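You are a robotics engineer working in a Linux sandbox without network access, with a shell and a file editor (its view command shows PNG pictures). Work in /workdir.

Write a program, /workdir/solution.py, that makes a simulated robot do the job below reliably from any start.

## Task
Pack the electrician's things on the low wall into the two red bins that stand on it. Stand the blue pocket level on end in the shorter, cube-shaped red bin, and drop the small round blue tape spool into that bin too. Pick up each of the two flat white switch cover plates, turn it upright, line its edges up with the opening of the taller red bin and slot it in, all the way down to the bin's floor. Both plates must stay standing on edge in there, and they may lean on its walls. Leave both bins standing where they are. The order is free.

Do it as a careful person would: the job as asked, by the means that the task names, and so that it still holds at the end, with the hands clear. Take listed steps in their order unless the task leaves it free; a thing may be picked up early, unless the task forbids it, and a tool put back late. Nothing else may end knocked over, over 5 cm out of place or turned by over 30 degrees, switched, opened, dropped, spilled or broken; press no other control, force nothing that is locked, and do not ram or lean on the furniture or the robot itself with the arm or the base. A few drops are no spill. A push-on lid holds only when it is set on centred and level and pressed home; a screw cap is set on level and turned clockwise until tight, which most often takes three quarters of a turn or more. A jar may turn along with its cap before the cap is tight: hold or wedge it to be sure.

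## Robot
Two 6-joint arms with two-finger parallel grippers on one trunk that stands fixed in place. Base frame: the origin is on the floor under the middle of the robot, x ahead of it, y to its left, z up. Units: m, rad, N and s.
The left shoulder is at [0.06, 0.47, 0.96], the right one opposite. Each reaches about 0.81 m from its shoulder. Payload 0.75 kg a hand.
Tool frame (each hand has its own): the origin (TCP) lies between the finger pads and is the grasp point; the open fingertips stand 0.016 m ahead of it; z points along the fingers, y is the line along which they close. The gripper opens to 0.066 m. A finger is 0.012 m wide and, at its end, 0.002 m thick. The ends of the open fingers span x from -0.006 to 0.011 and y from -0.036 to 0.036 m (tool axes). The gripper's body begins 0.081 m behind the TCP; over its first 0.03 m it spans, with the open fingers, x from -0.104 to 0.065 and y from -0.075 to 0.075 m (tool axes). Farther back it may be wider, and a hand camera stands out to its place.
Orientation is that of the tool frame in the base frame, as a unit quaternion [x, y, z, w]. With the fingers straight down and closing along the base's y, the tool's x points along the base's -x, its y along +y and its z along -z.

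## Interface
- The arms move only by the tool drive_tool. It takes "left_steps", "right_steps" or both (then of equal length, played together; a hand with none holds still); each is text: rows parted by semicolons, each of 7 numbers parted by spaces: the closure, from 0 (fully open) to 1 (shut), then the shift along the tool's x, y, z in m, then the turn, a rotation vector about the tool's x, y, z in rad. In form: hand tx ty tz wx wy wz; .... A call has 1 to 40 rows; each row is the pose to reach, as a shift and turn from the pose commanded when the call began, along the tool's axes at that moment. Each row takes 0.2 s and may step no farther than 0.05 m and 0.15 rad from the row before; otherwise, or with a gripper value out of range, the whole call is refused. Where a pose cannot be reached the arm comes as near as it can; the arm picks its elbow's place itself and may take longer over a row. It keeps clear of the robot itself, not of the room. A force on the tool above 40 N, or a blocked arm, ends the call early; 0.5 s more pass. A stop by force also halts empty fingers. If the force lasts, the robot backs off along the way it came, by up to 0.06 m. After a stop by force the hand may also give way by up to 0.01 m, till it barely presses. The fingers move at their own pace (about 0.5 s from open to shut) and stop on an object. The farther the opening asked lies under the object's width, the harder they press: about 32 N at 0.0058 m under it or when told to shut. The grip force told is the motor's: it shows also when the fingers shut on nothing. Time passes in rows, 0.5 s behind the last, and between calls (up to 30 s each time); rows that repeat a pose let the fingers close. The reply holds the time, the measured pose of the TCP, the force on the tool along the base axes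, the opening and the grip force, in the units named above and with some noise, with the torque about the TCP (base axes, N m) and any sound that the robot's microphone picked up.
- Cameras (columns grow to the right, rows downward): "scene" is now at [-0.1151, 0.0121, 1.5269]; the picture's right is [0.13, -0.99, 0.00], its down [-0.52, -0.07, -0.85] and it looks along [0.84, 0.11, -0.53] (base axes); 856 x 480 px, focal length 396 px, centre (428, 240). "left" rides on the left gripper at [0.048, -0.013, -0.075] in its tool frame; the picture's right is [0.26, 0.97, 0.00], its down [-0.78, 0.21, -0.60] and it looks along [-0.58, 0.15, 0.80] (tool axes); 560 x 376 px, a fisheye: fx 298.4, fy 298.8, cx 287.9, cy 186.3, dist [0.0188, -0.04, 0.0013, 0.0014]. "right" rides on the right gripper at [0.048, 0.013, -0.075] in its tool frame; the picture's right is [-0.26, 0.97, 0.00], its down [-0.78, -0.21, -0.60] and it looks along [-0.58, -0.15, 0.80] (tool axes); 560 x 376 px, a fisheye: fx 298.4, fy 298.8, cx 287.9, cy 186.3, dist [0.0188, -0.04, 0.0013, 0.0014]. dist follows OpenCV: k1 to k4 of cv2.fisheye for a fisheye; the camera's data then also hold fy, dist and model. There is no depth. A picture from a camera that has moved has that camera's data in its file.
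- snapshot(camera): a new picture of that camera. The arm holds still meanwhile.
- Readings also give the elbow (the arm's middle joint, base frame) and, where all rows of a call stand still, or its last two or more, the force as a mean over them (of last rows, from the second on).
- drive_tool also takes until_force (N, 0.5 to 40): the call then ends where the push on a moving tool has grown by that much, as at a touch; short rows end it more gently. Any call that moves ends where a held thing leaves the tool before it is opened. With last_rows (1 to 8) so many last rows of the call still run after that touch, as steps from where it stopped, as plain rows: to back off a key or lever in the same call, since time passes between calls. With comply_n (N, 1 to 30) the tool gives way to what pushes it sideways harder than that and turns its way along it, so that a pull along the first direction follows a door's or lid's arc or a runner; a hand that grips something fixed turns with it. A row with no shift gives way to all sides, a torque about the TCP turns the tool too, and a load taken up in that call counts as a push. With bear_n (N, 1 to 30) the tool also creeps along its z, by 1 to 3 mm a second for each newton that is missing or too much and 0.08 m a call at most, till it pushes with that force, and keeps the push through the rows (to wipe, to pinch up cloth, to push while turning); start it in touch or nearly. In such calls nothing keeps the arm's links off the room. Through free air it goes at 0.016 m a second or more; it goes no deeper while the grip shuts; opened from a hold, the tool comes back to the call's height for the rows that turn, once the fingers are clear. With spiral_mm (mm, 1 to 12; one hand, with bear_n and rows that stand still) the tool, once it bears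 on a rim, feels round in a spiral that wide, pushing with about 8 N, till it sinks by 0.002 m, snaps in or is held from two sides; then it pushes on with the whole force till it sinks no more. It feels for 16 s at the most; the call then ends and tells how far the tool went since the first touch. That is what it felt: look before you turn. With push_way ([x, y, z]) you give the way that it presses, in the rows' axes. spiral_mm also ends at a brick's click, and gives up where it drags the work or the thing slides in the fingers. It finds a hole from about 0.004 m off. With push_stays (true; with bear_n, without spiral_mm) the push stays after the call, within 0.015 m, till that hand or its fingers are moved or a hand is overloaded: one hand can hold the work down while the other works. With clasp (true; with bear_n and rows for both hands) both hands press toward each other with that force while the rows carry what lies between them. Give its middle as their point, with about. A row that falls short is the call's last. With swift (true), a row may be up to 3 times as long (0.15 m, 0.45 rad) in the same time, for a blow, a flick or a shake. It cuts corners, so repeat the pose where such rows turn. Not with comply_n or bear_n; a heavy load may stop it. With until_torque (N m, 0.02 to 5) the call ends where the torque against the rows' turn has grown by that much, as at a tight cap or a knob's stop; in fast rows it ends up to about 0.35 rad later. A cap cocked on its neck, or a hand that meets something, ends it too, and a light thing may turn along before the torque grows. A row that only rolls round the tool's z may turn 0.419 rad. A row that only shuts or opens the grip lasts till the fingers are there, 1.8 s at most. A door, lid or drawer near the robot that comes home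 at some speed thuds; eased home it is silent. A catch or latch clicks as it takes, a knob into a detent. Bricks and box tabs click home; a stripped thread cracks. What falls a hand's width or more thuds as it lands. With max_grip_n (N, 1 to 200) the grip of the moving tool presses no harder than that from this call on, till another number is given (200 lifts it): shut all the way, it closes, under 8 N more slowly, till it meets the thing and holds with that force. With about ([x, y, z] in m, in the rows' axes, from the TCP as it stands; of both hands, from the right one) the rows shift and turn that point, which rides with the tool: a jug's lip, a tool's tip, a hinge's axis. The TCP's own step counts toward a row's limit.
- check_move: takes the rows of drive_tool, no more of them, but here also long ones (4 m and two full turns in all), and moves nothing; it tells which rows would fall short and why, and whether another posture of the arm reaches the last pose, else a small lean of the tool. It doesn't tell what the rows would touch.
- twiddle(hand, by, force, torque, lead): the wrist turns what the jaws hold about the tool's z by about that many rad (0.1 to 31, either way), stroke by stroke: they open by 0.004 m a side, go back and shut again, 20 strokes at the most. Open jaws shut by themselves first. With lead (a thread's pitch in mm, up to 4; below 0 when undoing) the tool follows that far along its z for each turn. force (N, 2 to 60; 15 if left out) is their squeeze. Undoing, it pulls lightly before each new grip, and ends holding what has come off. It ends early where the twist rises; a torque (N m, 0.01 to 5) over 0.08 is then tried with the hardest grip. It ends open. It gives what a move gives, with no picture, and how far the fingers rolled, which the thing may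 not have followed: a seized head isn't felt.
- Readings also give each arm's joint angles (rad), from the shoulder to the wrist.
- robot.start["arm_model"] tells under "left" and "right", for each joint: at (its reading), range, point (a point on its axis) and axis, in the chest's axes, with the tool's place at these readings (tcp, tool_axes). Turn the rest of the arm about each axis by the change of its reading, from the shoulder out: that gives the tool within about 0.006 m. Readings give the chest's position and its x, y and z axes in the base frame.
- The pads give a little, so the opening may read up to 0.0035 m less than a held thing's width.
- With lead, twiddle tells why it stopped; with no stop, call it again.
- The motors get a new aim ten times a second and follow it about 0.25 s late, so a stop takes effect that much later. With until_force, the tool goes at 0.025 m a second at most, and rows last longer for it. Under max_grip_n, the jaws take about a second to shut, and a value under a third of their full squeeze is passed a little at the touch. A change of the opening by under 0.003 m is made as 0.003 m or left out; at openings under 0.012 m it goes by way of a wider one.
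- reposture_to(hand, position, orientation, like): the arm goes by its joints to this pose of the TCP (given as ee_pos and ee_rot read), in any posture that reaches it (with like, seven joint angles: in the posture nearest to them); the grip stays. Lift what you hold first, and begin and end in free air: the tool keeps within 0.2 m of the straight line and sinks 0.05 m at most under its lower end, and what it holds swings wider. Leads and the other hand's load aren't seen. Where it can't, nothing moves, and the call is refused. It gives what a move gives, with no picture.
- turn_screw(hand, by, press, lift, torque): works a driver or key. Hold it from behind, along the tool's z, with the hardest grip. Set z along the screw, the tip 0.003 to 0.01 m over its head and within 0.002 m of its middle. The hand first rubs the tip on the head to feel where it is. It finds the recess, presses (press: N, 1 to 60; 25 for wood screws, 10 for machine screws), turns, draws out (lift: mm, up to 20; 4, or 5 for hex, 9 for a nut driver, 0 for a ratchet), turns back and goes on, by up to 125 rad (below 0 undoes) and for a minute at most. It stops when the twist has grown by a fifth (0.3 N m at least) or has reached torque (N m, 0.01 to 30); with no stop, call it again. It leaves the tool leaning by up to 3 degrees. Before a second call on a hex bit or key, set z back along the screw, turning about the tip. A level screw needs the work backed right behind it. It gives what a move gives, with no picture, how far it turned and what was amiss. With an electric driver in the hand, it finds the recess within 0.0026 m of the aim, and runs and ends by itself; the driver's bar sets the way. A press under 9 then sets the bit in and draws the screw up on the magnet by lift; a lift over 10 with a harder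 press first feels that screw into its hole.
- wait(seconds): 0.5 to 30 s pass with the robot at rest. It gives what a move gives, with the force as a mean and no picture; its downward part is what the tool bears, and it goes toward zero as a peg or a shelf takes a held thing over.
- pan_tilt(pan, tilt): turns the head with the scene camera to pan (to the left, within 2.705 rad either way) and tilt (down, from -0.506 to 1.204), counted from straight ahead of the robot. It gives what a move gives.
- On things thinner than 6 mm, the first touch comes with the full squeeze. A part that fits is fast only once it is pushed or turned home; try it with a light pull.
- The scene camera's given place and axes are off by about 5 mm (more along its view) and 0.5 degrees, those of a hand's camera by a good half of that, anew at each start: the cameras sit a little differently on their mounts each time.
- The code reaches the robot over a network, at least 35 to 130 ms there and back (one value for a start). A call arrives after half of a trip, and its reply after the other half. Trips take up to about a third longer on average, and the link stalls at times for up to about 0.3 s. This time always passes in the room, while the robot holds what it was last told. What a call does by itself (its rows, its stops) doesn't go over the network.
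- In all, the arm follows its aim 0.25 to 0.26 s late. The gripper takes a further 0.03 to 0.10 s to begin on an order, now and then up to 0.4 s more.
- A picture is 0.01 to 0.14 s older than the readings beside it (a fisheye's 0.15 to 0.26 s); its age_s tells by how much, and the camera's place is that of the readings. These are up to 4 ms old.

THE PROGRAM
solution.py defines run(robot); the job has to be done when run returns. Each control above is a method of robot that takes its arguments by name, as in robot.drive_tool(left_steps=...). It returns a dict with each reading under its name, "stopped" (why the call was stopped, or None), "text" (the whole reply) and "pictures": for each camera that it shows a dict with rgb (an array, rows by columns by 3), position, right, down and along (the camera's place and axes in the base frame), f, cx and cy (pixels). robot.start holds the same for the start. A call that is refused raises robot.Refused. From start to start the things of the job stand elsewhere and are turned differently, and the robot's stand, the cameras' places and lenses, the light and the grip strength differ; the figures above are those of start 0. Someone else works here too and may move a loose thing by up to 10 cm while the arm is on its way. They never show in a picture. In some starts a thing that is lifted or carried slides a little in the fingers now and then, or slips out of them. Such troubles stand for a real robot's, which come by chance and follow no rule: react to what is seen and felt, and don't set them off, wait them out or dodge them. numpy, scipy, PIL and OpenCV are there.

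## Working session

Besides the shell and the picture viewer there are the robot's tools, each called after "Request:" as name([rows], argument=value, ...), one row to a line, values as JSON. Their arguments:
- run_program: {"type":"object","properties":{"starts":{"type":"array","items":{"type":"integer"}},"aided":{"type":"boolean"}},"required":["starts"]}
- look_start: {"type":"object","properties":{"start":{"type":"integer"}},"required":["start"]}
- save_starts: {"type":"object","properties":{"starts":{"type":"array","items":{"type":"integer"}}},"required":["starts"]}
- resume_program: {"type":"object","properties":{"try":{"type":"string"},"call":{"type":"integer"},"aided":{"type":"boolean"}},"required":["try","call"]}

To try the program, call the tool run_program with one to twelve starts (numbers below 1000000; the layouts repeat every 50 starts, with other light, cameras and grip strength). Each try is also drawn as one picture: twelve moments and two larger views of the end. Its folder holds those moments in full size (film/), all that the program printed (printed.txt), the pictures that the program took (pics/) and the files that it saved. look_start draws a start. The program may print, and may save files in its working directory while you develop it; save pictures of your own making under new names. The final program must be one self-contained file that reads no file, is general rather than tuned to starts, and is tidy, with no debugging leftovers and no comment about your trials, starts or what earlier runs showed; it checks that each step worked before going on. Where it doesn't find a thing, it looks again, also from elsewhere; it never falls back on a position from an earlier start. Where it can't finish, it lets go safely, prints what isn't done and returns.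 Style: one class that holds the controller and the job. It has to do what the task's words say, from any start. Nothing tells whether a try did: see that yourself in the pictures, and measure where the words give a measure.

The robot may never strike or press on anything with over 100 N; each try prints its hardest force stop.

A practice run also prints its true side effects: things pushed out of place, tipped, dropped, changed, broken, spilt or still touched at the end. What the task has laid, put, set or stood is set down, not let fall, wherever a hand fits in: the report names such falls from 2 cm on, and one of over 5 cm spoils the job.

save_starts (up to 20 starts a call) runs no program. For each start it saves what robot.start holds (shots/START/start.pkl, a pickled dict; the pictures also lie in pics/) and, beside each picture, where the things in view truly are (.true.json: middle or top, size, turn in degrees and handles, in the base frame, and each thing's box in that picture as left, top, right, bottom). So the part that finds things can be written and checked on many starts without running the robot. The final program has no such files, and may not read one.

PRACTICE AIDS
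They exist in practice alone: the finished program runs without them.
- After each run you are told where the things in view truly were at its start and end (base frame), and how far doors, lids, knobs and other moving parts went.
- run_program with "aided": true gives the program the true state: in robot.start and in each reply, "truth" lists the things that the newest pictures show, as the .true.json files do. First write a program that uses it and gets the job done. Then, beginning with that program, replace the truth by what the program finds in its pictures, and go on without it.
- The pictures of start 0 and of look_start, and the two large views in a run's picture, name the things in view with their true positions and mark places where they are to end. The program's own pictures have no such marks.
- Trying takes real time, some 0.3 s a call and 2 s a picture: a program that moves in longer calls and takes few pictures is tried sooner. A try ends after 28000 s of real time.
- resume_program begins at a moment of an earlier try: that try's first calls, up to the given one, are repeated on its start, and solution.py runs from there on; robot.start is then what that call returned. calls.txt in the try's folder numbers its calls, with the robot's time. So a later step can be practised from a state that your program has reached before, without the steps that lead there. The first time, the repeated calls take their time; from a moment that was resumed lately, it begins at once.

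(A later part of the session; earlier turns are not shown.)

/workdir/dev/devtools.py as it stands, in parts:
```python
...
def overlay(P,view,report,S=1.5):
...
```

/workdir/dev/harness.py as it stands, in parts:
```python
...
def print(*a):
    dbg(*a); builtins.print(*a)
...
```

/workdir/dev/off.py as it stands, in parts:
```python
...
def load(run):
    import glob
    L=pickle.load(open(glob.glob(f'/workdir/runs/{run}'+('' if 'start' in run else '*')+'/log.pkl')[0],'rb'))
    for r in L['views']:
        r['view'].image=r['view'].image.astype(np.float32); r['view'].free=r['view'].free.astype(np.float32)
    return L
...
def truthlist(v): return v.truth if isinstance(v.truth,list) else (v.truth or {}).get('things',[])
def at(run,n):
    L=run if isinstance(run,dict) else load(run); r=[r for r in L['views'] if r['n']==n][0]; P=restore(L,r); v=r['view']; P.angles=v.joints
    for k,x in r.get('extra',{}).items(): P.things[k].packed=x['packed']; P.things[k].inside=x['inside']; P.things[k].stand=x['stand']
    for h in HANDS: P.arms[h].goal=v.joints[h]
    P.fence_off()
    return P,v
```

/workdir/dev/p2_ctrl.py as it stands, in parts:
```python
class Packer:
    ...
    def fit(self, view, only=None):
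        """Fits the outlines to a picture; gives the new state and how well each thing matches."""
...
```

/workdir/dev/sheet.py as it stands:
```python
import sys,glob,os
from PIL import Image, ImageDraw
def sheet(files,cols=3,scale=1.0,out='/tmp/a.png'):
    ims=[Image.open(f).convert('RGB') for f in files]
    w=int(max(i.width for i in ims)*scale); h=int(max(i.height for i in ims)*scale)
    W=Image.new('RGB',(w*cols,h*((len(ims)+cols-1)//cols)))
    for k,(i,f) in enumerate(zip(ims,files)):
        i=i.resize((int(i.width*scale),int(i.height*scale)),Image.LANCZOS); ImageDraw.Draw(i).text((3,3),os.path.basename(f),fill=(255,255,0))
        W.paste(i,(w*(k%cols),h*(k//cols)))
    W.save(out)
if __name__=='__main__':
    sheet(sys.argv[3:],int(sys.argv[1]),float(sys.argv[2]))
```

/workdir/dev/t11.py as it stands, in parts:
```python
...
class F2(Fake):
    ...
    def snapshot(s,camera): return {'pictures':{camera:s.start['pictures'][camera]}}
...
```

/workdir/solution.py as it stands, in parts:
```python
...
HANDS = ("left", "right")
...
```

View /tmp/a.png

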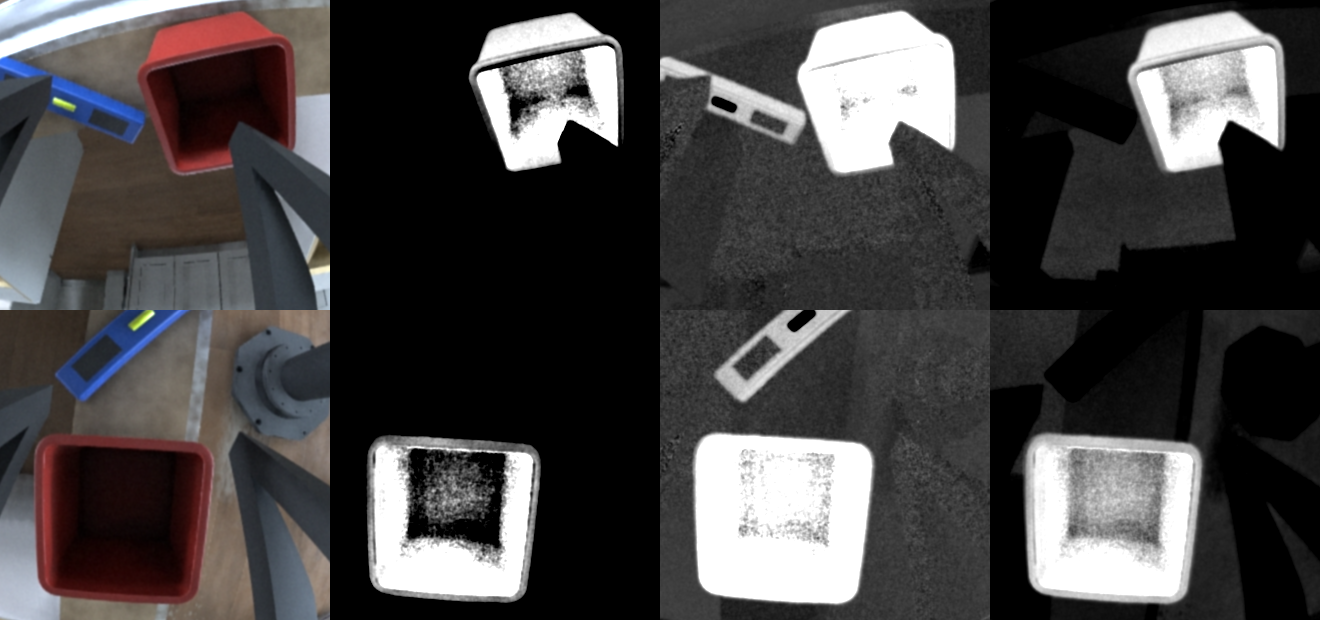

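```bash
cd /workdir/dev; for s in 22 23 27; do grep -m1 -B5 "left the tool" ../runs/023_start$s/debug.txt | cut -c1-150; done; echo; grep -n "SLOTTED" -A60 ../runs/023_start20/debug.txt | cut -c1-200 | grep -v "gap " | head -75
```

```text
 v08 c26 left sur 2 cube 0.88/101 (6,10,0,-1°); leve 0.94/111 (6,8,-0,0°);
   c27 gap 0.000 -> 0.0313
 v09 c30 left sur 1 cube 0.97/47 (6,10,0,-1°); leve 0.98/65 (6,7,1,-1°);
  PLAN cube bin 0.0s ('cl 0.0124', array([ 0.46,  0.36,  1.29, -0.97,  1.2 , -1.69]), '')
   ROUTE [(561, 209, 918), (568, 209, 996), (575, 209, 1026), (583, 239, 1047), (590, 273, 1063), (597, 307, 1073), (604, 341, 1079), (611, 375, 1070)
   STOP 31 stopped (left hand): the held thing left the tool; the commanded pose is now the measured one
 v08 c25 left sur 3 cube 0.91/32 (-8,-1,0,0°); leve 0.85/160 (-7,-2,-0,1°);
   c28 gap 0.000 -> 0.0322
 v09 c31 left sur 4 cube 0.97/14 (-8,-1,0,0°); leve 0.95/99 (-7,-3,-0,1°);
  PLAN cube bin 0.0s ('cl 0.0200', array([ 0.22, -0.03,  2.02, -2.52,  0.41, -0.45]), '')
   ROUTE [(570, 258, 911), (573, 258, 997), (576, 265, 1031), (579, 298, 1054), (582, 331, 1069), (585, 364, 1078), (588, 397, 1070)]
   STOP 32 stopped (left hand): the held thing left the tool; the commanded pose is now the measured one
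 v08 c26 left sur 2 cube 0.58/83 (4,7,0,-0°); leve 0.93/112 (5,6,-0,1°);
   c27 gap 0.000 -> 0.0312
 v09 c30 left sur 2 cube 0.61/33 (4,7,1,-0°); leve 0.98/64 (6,6,-1,1°);
  PLAN cube bin 0.0s ('cl 0.0132', array([ 0.24,  0.61,  0.87, -1.11,  1.73, -1.6 ]), '')
   ROUTE [(540, 311, 916), (546, 311, 989), (552, 311, 1018), (557, 336, 1039), (563, 377, 1055), (568, 419, 1067), (574, 460, 1075), (580, 501, 1079)
   STOP 31 stopped (left hand): the held thing left the tool; the commanded pose is now the measured one

88:   SLOTTED second plate planned [0. 2. 6.] est [ -1.  18. -10.] lean 19 true [-5. 19. -8.]
89-  PLAN first plate 2.6s ('cl 0.0103', array([ 0.1 ,  0.56,  1.17, -0.07,  1.41,  0.09]), '')
90- v54 c223 right sur 6 firs 0.98/115 (9,0,-0,-0°);
91- v55 c226 right sur 0 firs 0.96/113 (9,0,-0,-0°);
92- v56 c229 right sur 0 firs 0.96/109 (9,0,-0,-0°);
93- v57 c233 right sur 0 firs 0.98/115 (9,1,-0,-0°);
94-  PLAN first plate 0.6s ('cl 0.0099', array([ 0.1 ,  0.52,  1.24, -0.08,  1.38, -2.29]), '')
95- v58 c237 right sur 1 firs 0.98/105 (9,1,-0,-0°);
96- v59 c240 right sur 1 firs 0.97/97 (8,1,-0,-0°);
97- v60 c243 right sur 3 firs 0.93/92 (8,1,-0,-0°);
98- v61 c247 right sur 1 tall 0.92/36 (7,3,1,0°); firs 0.98/108 (8,2,-0,0°);
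99-  PLAN first plate 0.3s ('cl 0.0105', array([ 0.1 ,  0.5 ,  1.27, -0.08,  1.36,  0.91]), '')
100- v62 c252 right sur 1 firs 0.99/112 (8,2,-0,0°);
101- v63 c255 right sur 1 firs 0.98/103 (8,2,-0,0°);
102- v64 c258 right sur 3 firs 0.97/102 (8,1,-0,0°);
103- v65 c262 right sur 0 firs 0.99/108 (8,1,-0,-0°);
104-  PLAN first plate 0.8s ('cl 0.0118', array([ 0.09,  0.49,  1.29, -0.08,  1.35,  1.22]), '')
105- v66 c265 right sur 0 firs 0.98/115 (8,1,-0,-0°);
106- v67 c268 right sur 0 firs 0.99/107 (8,1,-0,-0°);
107- v68 c271 right sur 2 firs 0.96/106 (8,1,-0,-0°);
108- v69 c275 right sur 0 firs 0.97/109 (8,2,-0,-0°);
109-  PLAN first plate 0.0s ('cl 0.0113', array([ 0.67,  0.5 ,  2.24, -1.8 ,  1.48,  1.17]), '')
111- v70 c280 right sur 2 wall 0.97/4;
112- v71 c282 scene sur 3 wall 0.98/32; tall 0.81/65 (9,3,1,-0°); cube 0.92/47 (10,5,1,-0°); leve 0.89/27 (13,6,-0,69°); firs 0.73/17 (8,1,-0,-0°);
113- v72 c285 scene sur 1 wall 0.92/34; tall 0.84/65 (10,3,1,-0°); cube 0.93/47 (10,5,1,0°); leve 0.93/26 (13,6,-0,70°); firs 0.77/18 (9,0,-0,-0°);
114- v73 c288 scene sur 0 wall 0.95/33; tall 0.84/65 (10,3,1,0°); cube 0.93/47 (10,5,1,0°); leve 0.93/26 (13,6,-0,71°); firs 0.80/17 (9,-0,-0,-0°);
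116- v74 c292 scene sur 0 wall 0.98/32; tall 0.85/65 (10,3,1,0°); cube 0.93/47 (10,5,1,0°); leve 0.93/26 (13,6,-0,71°); firs 0.85/18 (9,1,-0,-0°);
117-  PLAN tall bin 0.5s ('cl 0.0041', array([0.43, 0.35, 1.2 , 0.88, 1.1 , 1.35]), (array([ 0.   , -0.01 ,  0.113]), 0.016, 24))
118-   ROUTE [(550, -437, 909), (548, -437, 1001), (547, -421, 1037), (546, -345, 1062), (544, -269, 1079), (543, -192, 1089), (542, -116, 1083)]
119-   RECONSIDER v75 first plate 0.57/0.31/17 False moved 0 mm 0°
120- v75 c300 right sur 1 wall 0.89/14; firs 0.31/17 (24,-52,-10,-62°);
121-   RECONSIDER v76 first plate 0.08/0.07/16 False moved 0 mm 0°
122- v76 c302 scene sur 0 wall 0.98/42; tall 0.03/55 (-4,-19,1,-7°); cube 0.93/47 (10,5,1,0°); leve 0.93/26 (13,6,-0,73°); firs 0.07/16 (24,-52,-10,-62°);
123- v77 c306 right sur 1 wall 0.98/13; firs 0.32/14 (23,-54,-10,-64°);
124-   RECONSIDER v78 tall bin 0.00/0.00/21 False moved 0 mm 0°
125-Setback: the tall bin isn't where it was
126- v79 c317 scene sur 0 wall 0.98/42; tall 0.93/51 (11,2,1,-1°); cube 0.92/47 (10,5,1,0°); leve 0.94/26 (13,6,-1,73°); firs 0.07/15 (39,-63,-36,-77°);
127-  PLAN tall bin 0.2s ('cl 0.0017', array([0.47, 0.55, 0.83, 0.73, 1.33, 1.52]), (array([ 0.   , -0.016,  0.279]), 0.038, 8))
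128-   ROUTE [(542, -117, 1083), (543, -112, 1077), (543, -108, 1075), (544, -103, 1073), (545, -99, 1072)]
129-   RECONSIDER v80 first plate 0.44/0.18/15 False moved 0 mm 0°
130- v80 c323 right sur 1 wall 0.36/11; firs 0.18/15 (43,-65,-30,-86°);
131- v81 c325 scene sur 0 wall 0.98/40; tall 0.81/56 (11,2,1,-1°); cube 0.93/47 (11,5,1,0°); leve 0.64/24 (15,4,-0,25°); firs 0.02/9 (43,-66,-31,-87°);
132- v82 c329 right sur 1 firs 0.21/14 (43,-67,-29,-88°);
133-   RECONSIDER v83 tall bin 0.00/0.00/22 False moved 0 mm 0°
134-Setback: the tall bin isn't where it was
135- v84 c340 scene sur 2 wall 0.98/40; tall 0.71/56 (10,1,1,1°); cube 0.93/47 (11,5,1,0°); leve 0.67/24 (15,4,-0,25°); firs 0.01/8 (46,-67,-36,89°);
136-  PLAN tall bin 0.2s None
137-Setback: the right hand finds no way to reach the tall bin
138- v85 c343 scene sur 1 wall 0.98/40; tall 0.72/56 (10,1,1,1°); cube 0.93/47 (11,5,1,0°); leve 0.62/24 (15,3,-0,25°); firs 0.00/8 (46,-68,-35,89°);
139-  PLAN tall bin 0.4s None
140-Setback: the right hand finds no way to reach the tall bin
141- v86 c346 scene sur 0 wall 0.98/40; tall 0.73/56 (10,1,1,1°); cube 0.91/47 (11,4,1,0°); leve 0.62/24 (15,3,-0,25°); firs 0.02/8 (45,-68,-35,89°);
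142-  PLAN tall bin 0.2s None
143-Setback: the right hand finds no way to reach the tall bin
144- v87 c349 scene sur 0 wall 0.99/40; tall 0.74/56 (11,1,1,1°); cube 0.93/47 (11,4,1,0°); leve 0.61/24 (15,3,-0,25°); firs 0.02/8 (46,-67,-35,89°);
145-  PLAN first plate 0.1s ('cl 0.0121', array([ 0.53,  0.5 ,  2.23, -1.93,  1.41,  1.18]), '')
146-   ROUTE [(545, -100, 1073), (485, -100, 1103), (544, -438, 1074), (544, -438, 914)]
147-   RECONSIDER v88 first plate 0.44/0.19/14 False moved 0 mm 0°
148- v88 c355 right sur 0 wall 0.99/13; firs 0.19/14 (41,85,1,-78°);
```

```bash
cd /workdir/dev; python3 - <<'E'
exec(open('off.py').read())
L=load('023_start20'); out=[]
for n in (74,75,76,77):
    P,v=at(L,n); r=P.fit(v); o=overlay(P,v,r.report,1.25)
    if v.camera=='scene':
        o=np.clip(v.image*1.25,0,255).astype(np.uint8)[60:310,400:773,::-1]; o=cv2.resize(o,(700,470),interpolation=cv2.INTER_CUBIC)
    out.append(o)
    print(n,[(k['name'][:8],np.round(k['centre'],3).tolist(),k.get('yaw')) for k in truthlist(v) if 'centre' in k and k['name'][:4] in('swit','tall')])
cv2.imwrite('/tmp/a.png',np.vstack([np.hstack(out[:2]),np.hstack(out[2:])]))
for e in L['log']:
    if 289<=e['n']<=300: print(e['n'],e['control'],np.array(e['reply']['right_ee_pos'])*1e3,e['reply']['right_finger_gap'],np.array(e['reply']['right_joint angles']),e['reply']['right_contact_force'],e['reply']['time_s'])
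E
```

```text
74 [('switch c', [0.542, -0.439, 0.907], -179.0), ('tall par', [0.563, -0.103, 0.939], -78.0)]
75 [('switch c', [0.519, -0.065, 1.094], -88.0), ('tall par', [0.577, -0.081, 0.939], -71.0)]
76 [('switch c', [0.519, -0.065, 1.094], -88.0), ('tall par', [0.577, -0.081, 0.939], -71.0)]
77 [('switch c', [0.561, -0.093, 0.931], 19.0), ('switch c', [0.527, -0.062, 1.065], -87.0), ('tall par', [0.577, -0.081, 0.939], -71.0)]
289 drive_tool [ 496.  -429.   877.6] 0.0042 [ 0.53  0.64  0.    2.18 -1.93  1.43  1.24] [-8.8, -3.1, 7.6] 323.6
290 drive_tool [ 496.9 -430.   910.7] 0.0042 [ 0.53  0.53  0.    2.2  -1.92  1.4   1.15] [9.0, 6.4, -12.7] 325.2
291 wait [ 496.7 -430.1  910.7] 0.0042 [ 0.53  0.53  0.    2.2  -1.92  1.4   1.15] [8.7, 6.4, -11.5] 326.3
293 reposture_to [ 496.8 -416.6  991.3] 0.0042 [ 0.58  0.3   0.    1.96 -1.45  1.35  1.19] [-0.5, -2.4, -8.8] 328.7
294 reposture_to [ 497.9 -389.8 1032.5] 0.0049 [ 0.55  0.18  0.    1.7  -0.98  1.31  1.22] [-1.3, 0.7, -7.7] 330.0
295 reposture_to [ 496.1 -315.1 1068.2] 0.0042 [ 0.55  0.13  0.    1.49 -0.52  1.25  1.25] [-0.2, 0.7, -6.7] 331.2
296 reposture_to [ 495.  -245.7 1098.4] 0.0042 [ 0.5   0.14  0.    1.33 -0.05  1.21  1.28] [-14.9, -7.3, -7.7] 332.5
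297 reposture_to [ 497.1 -180.6 1117.3] 0.0042 [0.45 0.21 0.   1.25 0.41 1.15 1.32] [-16.5, -7.1, -9.7] 333.8
298 reposture_to [ 505.5 -117.6 1116.8] 0.0042 [0.43 0.35 0.   1.2  0.87 1.1  1.35] [-18.1, -7.3, -8.1] 335.1
299 wait [ 506.  -116.7 1117.8] 0.0042 [0.43 0.35 0.   1.2  0.88 1.1  1.35] [-7.7, -4.4, -1.6] 336.1
```

View /tmp/a.png

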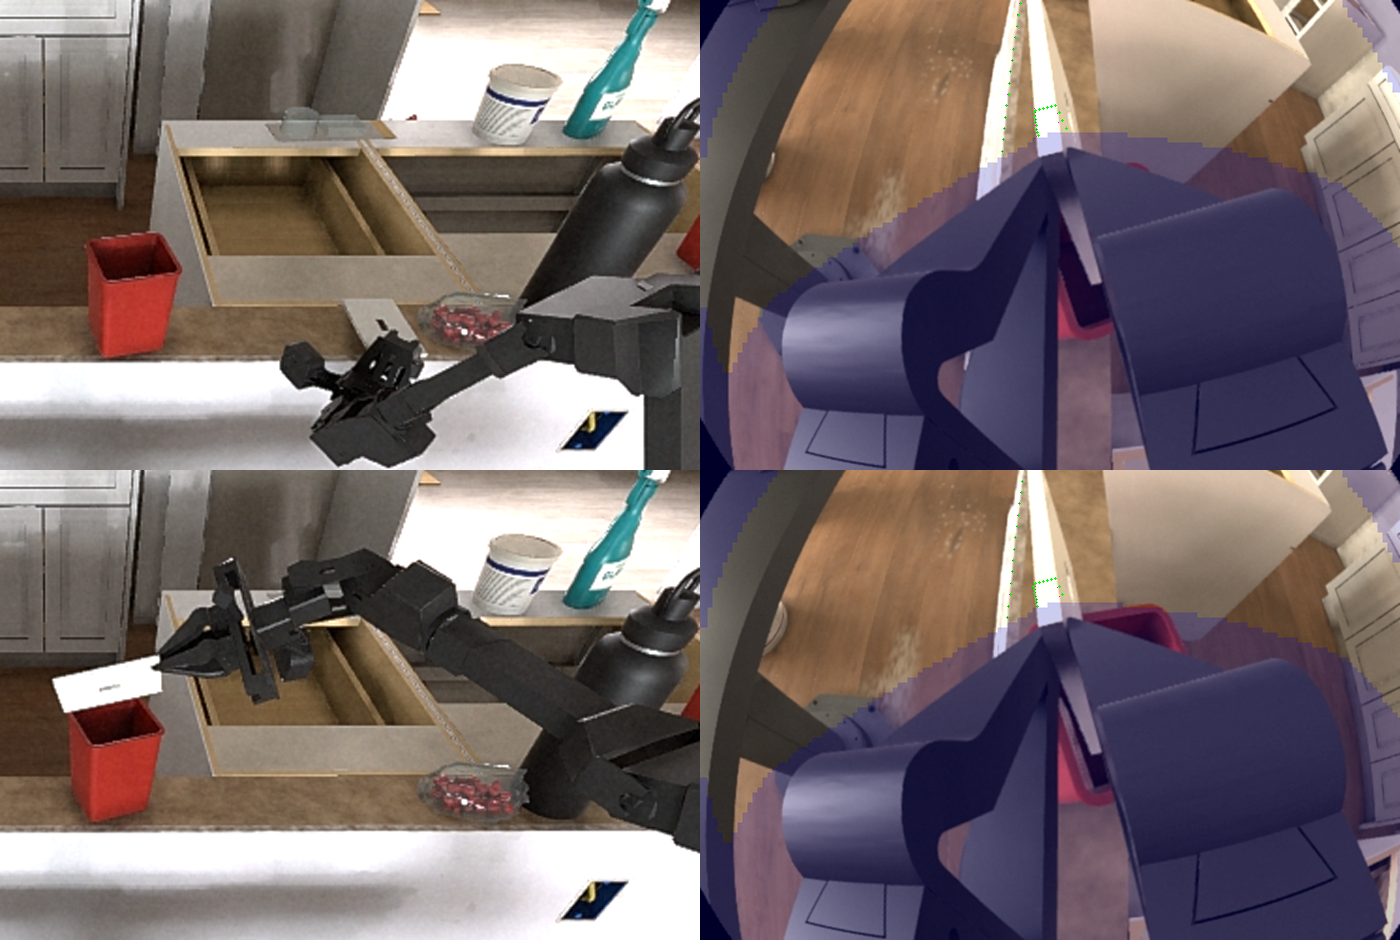

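```bash
cd /workdir/runs/023_start20; ls film; sed -n 288,302p calls.txt | cut -c1-200; cat ../../dev/t20.py
```

```text
00_0s.png
01_60s.png
02_106s.png
03_206s.png
04_282s.png
05_376s.png
06_404s.png
07_450s.png
08_483s.png
09_524s.png
10_534s.png
11_565s.png
288 322.1 s snapshot
289 323.6 s drive_tool
290 325.2 s drive_tool
291 326.3 s wait
292 326.3 s snapshot
293 328.7 s reposture_to
294 330.0 s reposture_to
295 331.2 s reposture_to
296 332.5 s reposture_to
297 333.8 s reposture_to
298 335.1 s reposture_to
299 336.1 s wait
300 336.2 s snapshot
301 337.6 s wait
302 337.6 s snapshot
exec(open('/workdir/dev/off.py').read())
np.set_printoptions(precision=3,suppress=True,linewidth=200)
L=load(sys.argv[1]); a,b=int(sys.argv[2]),int(sys.argv[3]); h=sys.argv[4] if len(sys.argv)>4 else 'right'
for e in L['log']:
    if a<=e['n']<=b:
        r=e['reply']; R=Rotation.from_quat(r[h+'_ee_rot']).as_matrix()
        print(e['n'],e['control'],r['time_s'],np.array(r[h+'_ee_pos']),'z',R[:,2],'y',R[:,1],'F',r[h+'_contact_force'],'gap',r[h+'_finger_gap'],'q',np.delete(r[h+'_joint angles'],2),'goal',e['goal'][h],r.get('stopped'))
        if e['control']=='drive_tool': print('      ',str(e['args'])[:400])
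```

```bash
cd /workdir/dev; cp ../solution.py /tmp/sol_keep.py; python3 - <<'E'
exec(open('off.py').read())
L=load('023_start20')
calls=[(e['control'],e['args']) for e in L['log'] if 293<=e['n']<=298]
open('../solution.py','w').write('''
import numpy as np
CALLS=%r
def run(robot):
    for c,a in CALLS:
        r=getattr(robot,c)(**a); s=robot.snapshot(camera='scene')
        tr=s['truth']; tr=tr if isinstance(tr,list) else tr.get('things',[])
        print(r['time_s'],r['right_finger_gap'],[(k['name'][:6],[round(float(x),3) for x in k['centre']],k.get('yaw')) for k in tr if 'centre' in k and k['name'][:4] in('swit','tall')])
'''%calls)
E
```

```text
(no output)
```

Request:
resume_program(try="023_start20", call=292, aided=true)

```text
start 20: the program ran to its end; ended at 334 s after 12 calls; force stops 0; side effects: switch cover is still touched; picture: runs/024_start20/film.png
truly, at the start (base frame, m): pocket level middle [0.556, 0.284, 0.883], turned -93.0 degrees; thread tape spool middle [0.567, 0.056, 0.878], turned -144.0 degrees; switch cover plate middle [0.545, -0.298, 0.875], turned 90.0 degrees; tall parts bin top [0.563, -0.102, 0.876], turned -78.0 degrees; switch cover plate middle [0.56, -0.447, 0.875], turned -90.0 degrees; tall parts bin middle [0.563, -0.102, 0.939], turned -78.0 degrees; shed door key middle [0.531, 0.619, 0.873], turned to -0.0 degrees (shut -22.0, open 22.0); side door key middle [0.57, 0.639, 0.873], turned to 0.0 degrees (shut -22.0, open 22.0); key bunch middle [0.57, 0.557, 0.879], turned -90.0 degrees
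truly, at the end (base frame, m): pocket level middle [0.609, 0.416, 0.961], turned -36.0 degrees; parts bin top [0.585, 0.44, 0.876], turned -179.0 degrees; switch cover plate middle [0.574, -0.083, 0.922], turned 17.0 degrees; tall parts bin top [0.575, -0.083, 0.876], turned -73.0 degrees; switch cover plate middle [0.517, -0.063, 1.097], turned -86.0 degrees; tall parts bin middle [0.575, -0.083, 0.939], turned -73.0 degrees; shed door key middle [0.531, 0.619, 0.873], turned to -0.0 degrees (shut -22.0, open 22.0); key bunch middle [0.57, 0.557, 0.879], turned -90.0 degrees; parts bin middle [0.585, 0.44, 0.919], turned -179.0 degrees; side door key middle [0.57, 0.639, 0.873], turned to 0.0 degrees (shut -22.0, open 22.0)
truly, parts that move: shed door key turns from -22 (shut) to 22 (open) degrees: -0 at the start, -0 to -0 on the way, -0 at the end; side door key turns from -22 (shut) to 22 (open) degrees: 0 at the start, 0 to 0 on the way, 0 at the end; front door key turns from -22 (shut) to 22 (open) degrees: 0 at the start, 0 to 0 on the way, 0 at the end
327.6 0.0042 [('switch', [0.546, -0.112, 0.931], 12.0), ('switch', [0.54, -0.439, 0.998], 161.0), ('tall p', [0.563, -0.103, 0.939], -78.0)]
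329.0 0.0049 [('switch', [0.546, -0.112, 0.931], 12.0), ('switch', [0.518, -0.442, 0.975], 99.0), ('tall p', [0.563, -0.103, 0.939], -78.0)]
330.3 0.0042 [('switch', [0.546, -0.112, 0.931], 12.0), ('switch', [0.519, -0.332, 1.0], -166.0), ('tall p', [0.563, -0.103, 0.939], -78.0)]
331.7 0.0042 [('switch', [0.546, -0.112, 0.931], 12.0), ('switch', [0.517, -0.228, 1.036], -98.0), ('tall p', [0.563, -0.103, 0.939], -78.0)]
333.0 0.0042 [('switch', [0.574, -0.083, 0.922], 17.0), ('switch', [0.513, -0.139, 1.073], -89.0), ('tall p', [0.575, -0.083, 0.939], -73.0)]
334.4 0.0042 [('switch', [0.574, -0.083, 0.922], 17.0), ('switch', [0.517, -0.063, 1.097], -86.0), ('tall p', [0.575, -0.083, 0.939], -73.0)]
```

```bash
cd /workdir/dev; cp /tmp/sol_keep.py ../solution.py; cat > t35.py <<'E'
import pickle,glob,sys,numpy as np
exec(open('off.py').read())
for run in sorted(sum([glob.glob(f'../runs/{a}*') for a in sys.argv[1:]],[])):
    try: L=pickle.load(open(run+'/log.pkl','rb'))
    except Exception: continue
    out=[]
    for h in HANDS:
        seq=[]
        for e in L['log']+[None]:
            if e and e['held'][h] and h+'_finger_gap' in e['reply']: seq.append(e)
            elif seq:
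                g=np.array([x['reply'][h+'_finger_gap'] for x in seq]); f=np.array([x['reply'][h+'_gripper_force'] for x in seq]); m=np.median(g[:3]); fm=np.median(f[:3])
                odd=[(x['n'],round(x['reply']['time_s']-seq[0]['reply']['time_s'],1),round(a*1e3,1),round(b)) for x,a,b in zip(seq,g,f) if (abs(a-m)>.00035 or abs(b-fm)>.3*fm) and a<m+.006]
                if odd: out.append('%.1f/%.0fN n%d %s'%(m*1e3,fm,len(seq),[tuple(float(y) for y in o) for o in odd[:3]]))
                seq=[]
    if out: print(run[8:],*out,sep='\n    ')
E
python3 t35.py 020 021 022 023 | cut -c1-170; grep -n "STOP 355" -B16 -A10 ../runs/023_start22/debug.txt | cut -c1-210
```

```text
021_start12
    31.7/32N n32 [(33.0, 4.2, 31.3, 32.0), (34.0, 5.4, 31.3, 32.0), (35.0, 6.6, 31.3, 32.0)]
021_start5
    32.2/33N n24 [(30.0, 4.7, 31.8, 33.0), (32.0, 6.1, 31.8, 33.0), (33.0, 7.4, 31.8, 32.0)]
021_start7
    31.9/27N n20 [(50.0, 4.1, 31.5, 27.0), (51.0, 5.3, 31.5, 27.0), (52.0, 6.5, 31.4, 27.0)]
022_start5
    31.8/33N n26 [(27.0, 0.0, 32.2, 33.0)]
023_start18
    4.4/26N n21 [(225.0, 3.2, 5.7, 0.0)]
023_start20
    4.2/33N n54 [(294.0, 4.8, 4.9, 32.0), (309.0, 20.0, 4.6, 33.0), (333.0, 43.9, 4.6, 33.0)]
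023_start22
    31.3/33N n3 [(31.0, 3.3, 0.0, 26.0)]
023_start23
    31.7/31N n3 [(32.0, 3.5, 0.0, 25.0)]
023_start27
    31.2/33N n3 [(31.0, 2.9, 0.0, 26.0)]
023_start28
    40.7/19N n12 [(87.0, 4.9, 40.3, 18.0), (88.0, 5.8, 40.3, 18.0), (89.0, 6.9, 40.3, 17.0)]
128-  PLAN second plate 0.0s ('cl 0.0160', array([-0.45,  0.43,  2.46, -1.07, -1.46,  1.74]), '')
129-   c314 gap 0.036 -> 0.0357
130- v77 c321 right sur 4 wall 0.74/12;
131- v78 c323 scene sur 1 wall 0.97/35; tall 0.87/69 (4,5,0,0°); cube 0.84/52 (4,10,1,-1°); leve 0.86/33 (5,9,-1,28°); seco 0.66/34 (6,4,-0,-0°);
132- v79 c326 scene sur 1 wall 0.97/36; tall 0.87/69 (4,5,0,0°); cube 0.85/52 (4,10,1,-1°); leve 0.89/32 (5,9,-1,30°); seco 0.81/27 (5,4,-0,-0°);
133- v80 c329 scene sur 0 wall 0.97/36; tall 0.87/69 (4,5,0,0°); cube 0.80/52 (4,10,1,-1°); leve 0.84/32 (5,9,-1,31°); seco 0.86/24 (5,4,-0,-0°);
134-   c330 gap 0.000 -> 0.0044
135- v81 c333 scene sur 0 wall 0.98/36; tall 0.87/69 (4,5,0,0°); cube 0.85/52 (4,10,1,-1°); leve 0.84/33 (5,9,-1,36°); seco 0.97/25 (5,3,-1,1°);
136-  PLAN tall bin 0.8s ('cl 0.0029', array([0.39, 0.4 , 0.94, 0.61, 1.38, 1.5 ]), (array([ 0.   , -0.006,  0.14 ]), 0.016, 16))
137-   ROUTE [(540, -413, 911), (539, -413, 1002), (538, -350, 1037), (538, -270, 1061), (537, -190, 1078), (536, -150, 1087), (536, -150, 1081)]
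138- v82 c341 right sur 7 wall 0.99/14; tall 0.97/40 (4,5,0,0°); seco 0.98/18 (2,4,2,1°);
139- v83 c343 scene sur 1 wall 0.98/42; tall 0.87/59 (4,5,0,0°); cube 0.85/52 (4,10,1,-1°); leve 0.90/32 (5,9,-1,42°); seco 0.96/27 (2,5,2,3°);
140- v84 c347 right sur 1 wall 0.98/11; tall 0.94/46 (4,5,0,0°); seco 1.00/17 (2,5,2,3°);
141- v85 c351 right sur 3 tall 0.97/64 (3,5,0,0°); seco 1.00/17 (2,5,0,5°);
142-   release right at [ 0.5549 -0.131   1.0054] err [ 0.6 -0.7  1.6] 0.5° F [6.4, 1.6, 7.5] gap 0.0044
143-   c354 gap 0.013 -> 0.0133
144:   STOP 355 stopped in row 3 (right hand): the force on the tool passed its limit at 40 N (the readings are from after the stop); the commanded pose is now the measured one
145-Setback: the right arm was stopped: stopped in row 3 (right hand): the force on the tool passed its limit at 40 N (the readings are from after the stop); the commanded pose is now the measured one
146- v86 c360 scene sur 0 wall 0.98/44; tall 0.93/67; cube 0.85/52 (4,10,0,-1°); leve 0.90/32 (5,9,-1,56°);
147-   c361 gap 0.066 -> 0.0656
148- v87 c365 right sur 4 tall 0.96/138 (4,5,1,0°); cube 0.93/37 (4,10,0,-0°);
149-   TRUTH v87 [('switch c', (0.549, -0.161, 0.93), -157.0), ('switch c', (0.56, -0.157, 0.929), -156.0), ('tall par', (0.565, -0.152, 0.939), 113.0)]
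150-   SLOTTED second plate planned [ 0. -6.  8.] est [ -0.   7. -12.] lean 26 true [-2. 18. -9.] [ -3.   7. -10.]
151-calls 367 pictures 87 real 389 s sim 426.5
152-offsets [ 0.7  0.3 -0.3 -3.9 -0.5 -1.3  1.7  0.9 -1.  -3.7 -0.6  3.7]
```

```bash
cd /workdir/dev; python3 t20.py 023_start22 350 358 | cut -c1-420; python3 sheet.py 2 1 ../runs/023_start22/v85_right.jpg ../runs/023_start22/v87_right.jpg
```

```text
350 wait 404.8 [ 0.541 -0.144  1.064] z [-0.02   0.566 -0.824] y [0.91  0.353 0.22 ] F [-27.5, -12.9, -11.5] gap 0.0044 q [0.414 0.71  0.59  0.555 1.588 1.63 ] goal [0.413 0.719 0.579 0.561 1.595 1.63 ] None
352 drive_tool 406.4 [ 0.547 -0.142  1.037] z [-0.063  0.542 -0.838] y [0.917 0.363 0.166] F [-29.8, -14.6, -10.4] gap 0.0044 q [0.414 0.798 0.513 0.55  1.634 1.651] goal [0.415 0.81  0.491 0.556 1.639 1.651] None
       {'right_steps': '1.00000 -0.00484 0.00030 0.00771 0.01587 -0.00273 0.00715; 1.00000 -0.00969 0.00059 0.01542 0.03180 -0.00549 0.01418; 1.00000 -0.01455 0.00088 0.02313 0.04784 -0.00830 0.02104; 1.00000 -0.01455 0.00088 0.02313 0.04784 -0.00830 0.02104'}
353 drive_tool 407.8 [ 0.553 -0.139  1.012] z [-0.073  0.535 -0.842] y [0.917 0.368 0.155] F [6.4, 1.6, 7.5] gap 0.0044 q [0.415 0.834 0.525 0.548 1.602 1.628] goal [0.415 0.838 0.524 0.552 1.605 1.632] None
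       {'right_steps': '1.00000 -0.00611 0.00046 0.01002 0.00632 -0.00079 -0.00042; 1.00000 -0.01073 0.00073 0.01749 0.01215 -0.00193 0.00383; 1.00000 -0.01536 0.00099 0.02497 0.01802 -0.00310 0.00800; 1.00000 -0.01536 0.00099 0.02497 0.01802 -0.00310 0.00800'}
354 drive_tool 409.2 [ 0.553 -0.139  1.006] z [-0.08   0.533 -0.842] y [0.919 0.366 0.144] F [13.8, 6.0, 7.2] gap 0.0133 q [0.415 0.834 0.548 0.548 1.59  1.623] goal [0.415 0.838 0.524 0.552 1.605 1.632] None
       {'right_steps': '0.80303 0.00000 0.00000 0.00000 0.00000 0.00000 0.00000; 0.80303 0.00000 0.00000 0.00000 0.00000 0.00000 0.00000; 0.80303 0.00000 0.00000 0.00000 0.00000 0.00000 0.00000'}
355 drive_tool 410.3 [ 0.552 -0.138  1.021] z [-0.043  0.558 -0.828] y [0.911 0.362 0.196] F [-22.7, -10.1, -6.1] gap 0.0133 q [0.414 0.77  0.625 0.559 1.531 1.59 ] goal [0.391 0.441 1.069 0.612 1.309 1.439] stopped in row 3 (right hand): the force on the tool passed its limit at 40 N (the readings are from after the stop); the commanded pose is now the measured one
       {'right_steps': '0.80303 0.01802 0.00289 -0.03200 -0.08267 0.01580 -0.04007; 0.80303 0.02410 0.00427 -0.04219 -0.12817 0.02486 -0.06215; 0.80303 0.03015 0.00567 -0.05241 -0.17353 0.03384 -0.08453; 0.80303 0.03618 0.00708 -0.06267 -0.21877 0.04279 -0.10714; 0.80303 0.03618 -0.00548 -0.06737 -0.21942 0.04264 -0.10446; 0.80303 0.03620 -0.01804 -0.07209 -0.21978 0.04242 -0.10229; 0.80303 0.03624 -0.03
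356 reposture_to 411.8 [ 0.481 -0.405  1.13 ] z [ 0.084  0.3   -0.95 ] y [0.473 0.827 0.303] F [21.2, 0.3, 9.8] gap 0.0133 q [0.012 0.185 1.131 0.307 1.728 0.581] goal [0.01  0.184 1.132 0.31  1.729 0.58 ] None
357 reposture_to 413.4 [ 0.265 -0.542  1.159] z [ 0.     0.06  -0.998] y [-0.06   0.996  0.06 ] F [11.8, -3.6, 9.5] gap 0.0133 q [-0.389 -0.398  1.634  0.059  1.93  -0.429] goal [-0.393 -0.402  1.639  0.062  1.927 -0.429] None
358 pan_tilt 414.4 [ 0.264 -0.542  1.158] z [-0.002  0.06  -0.998] y [-0.06   0.996  0.06 ] F [11.6, -2.6, 9.1] gap 0.0133 q [-0.391 -0.4    1.635  0.058  1.93  -0.431] goal [-0.393 -0.402  1.639  0.062  1.927 -0.429] None
```

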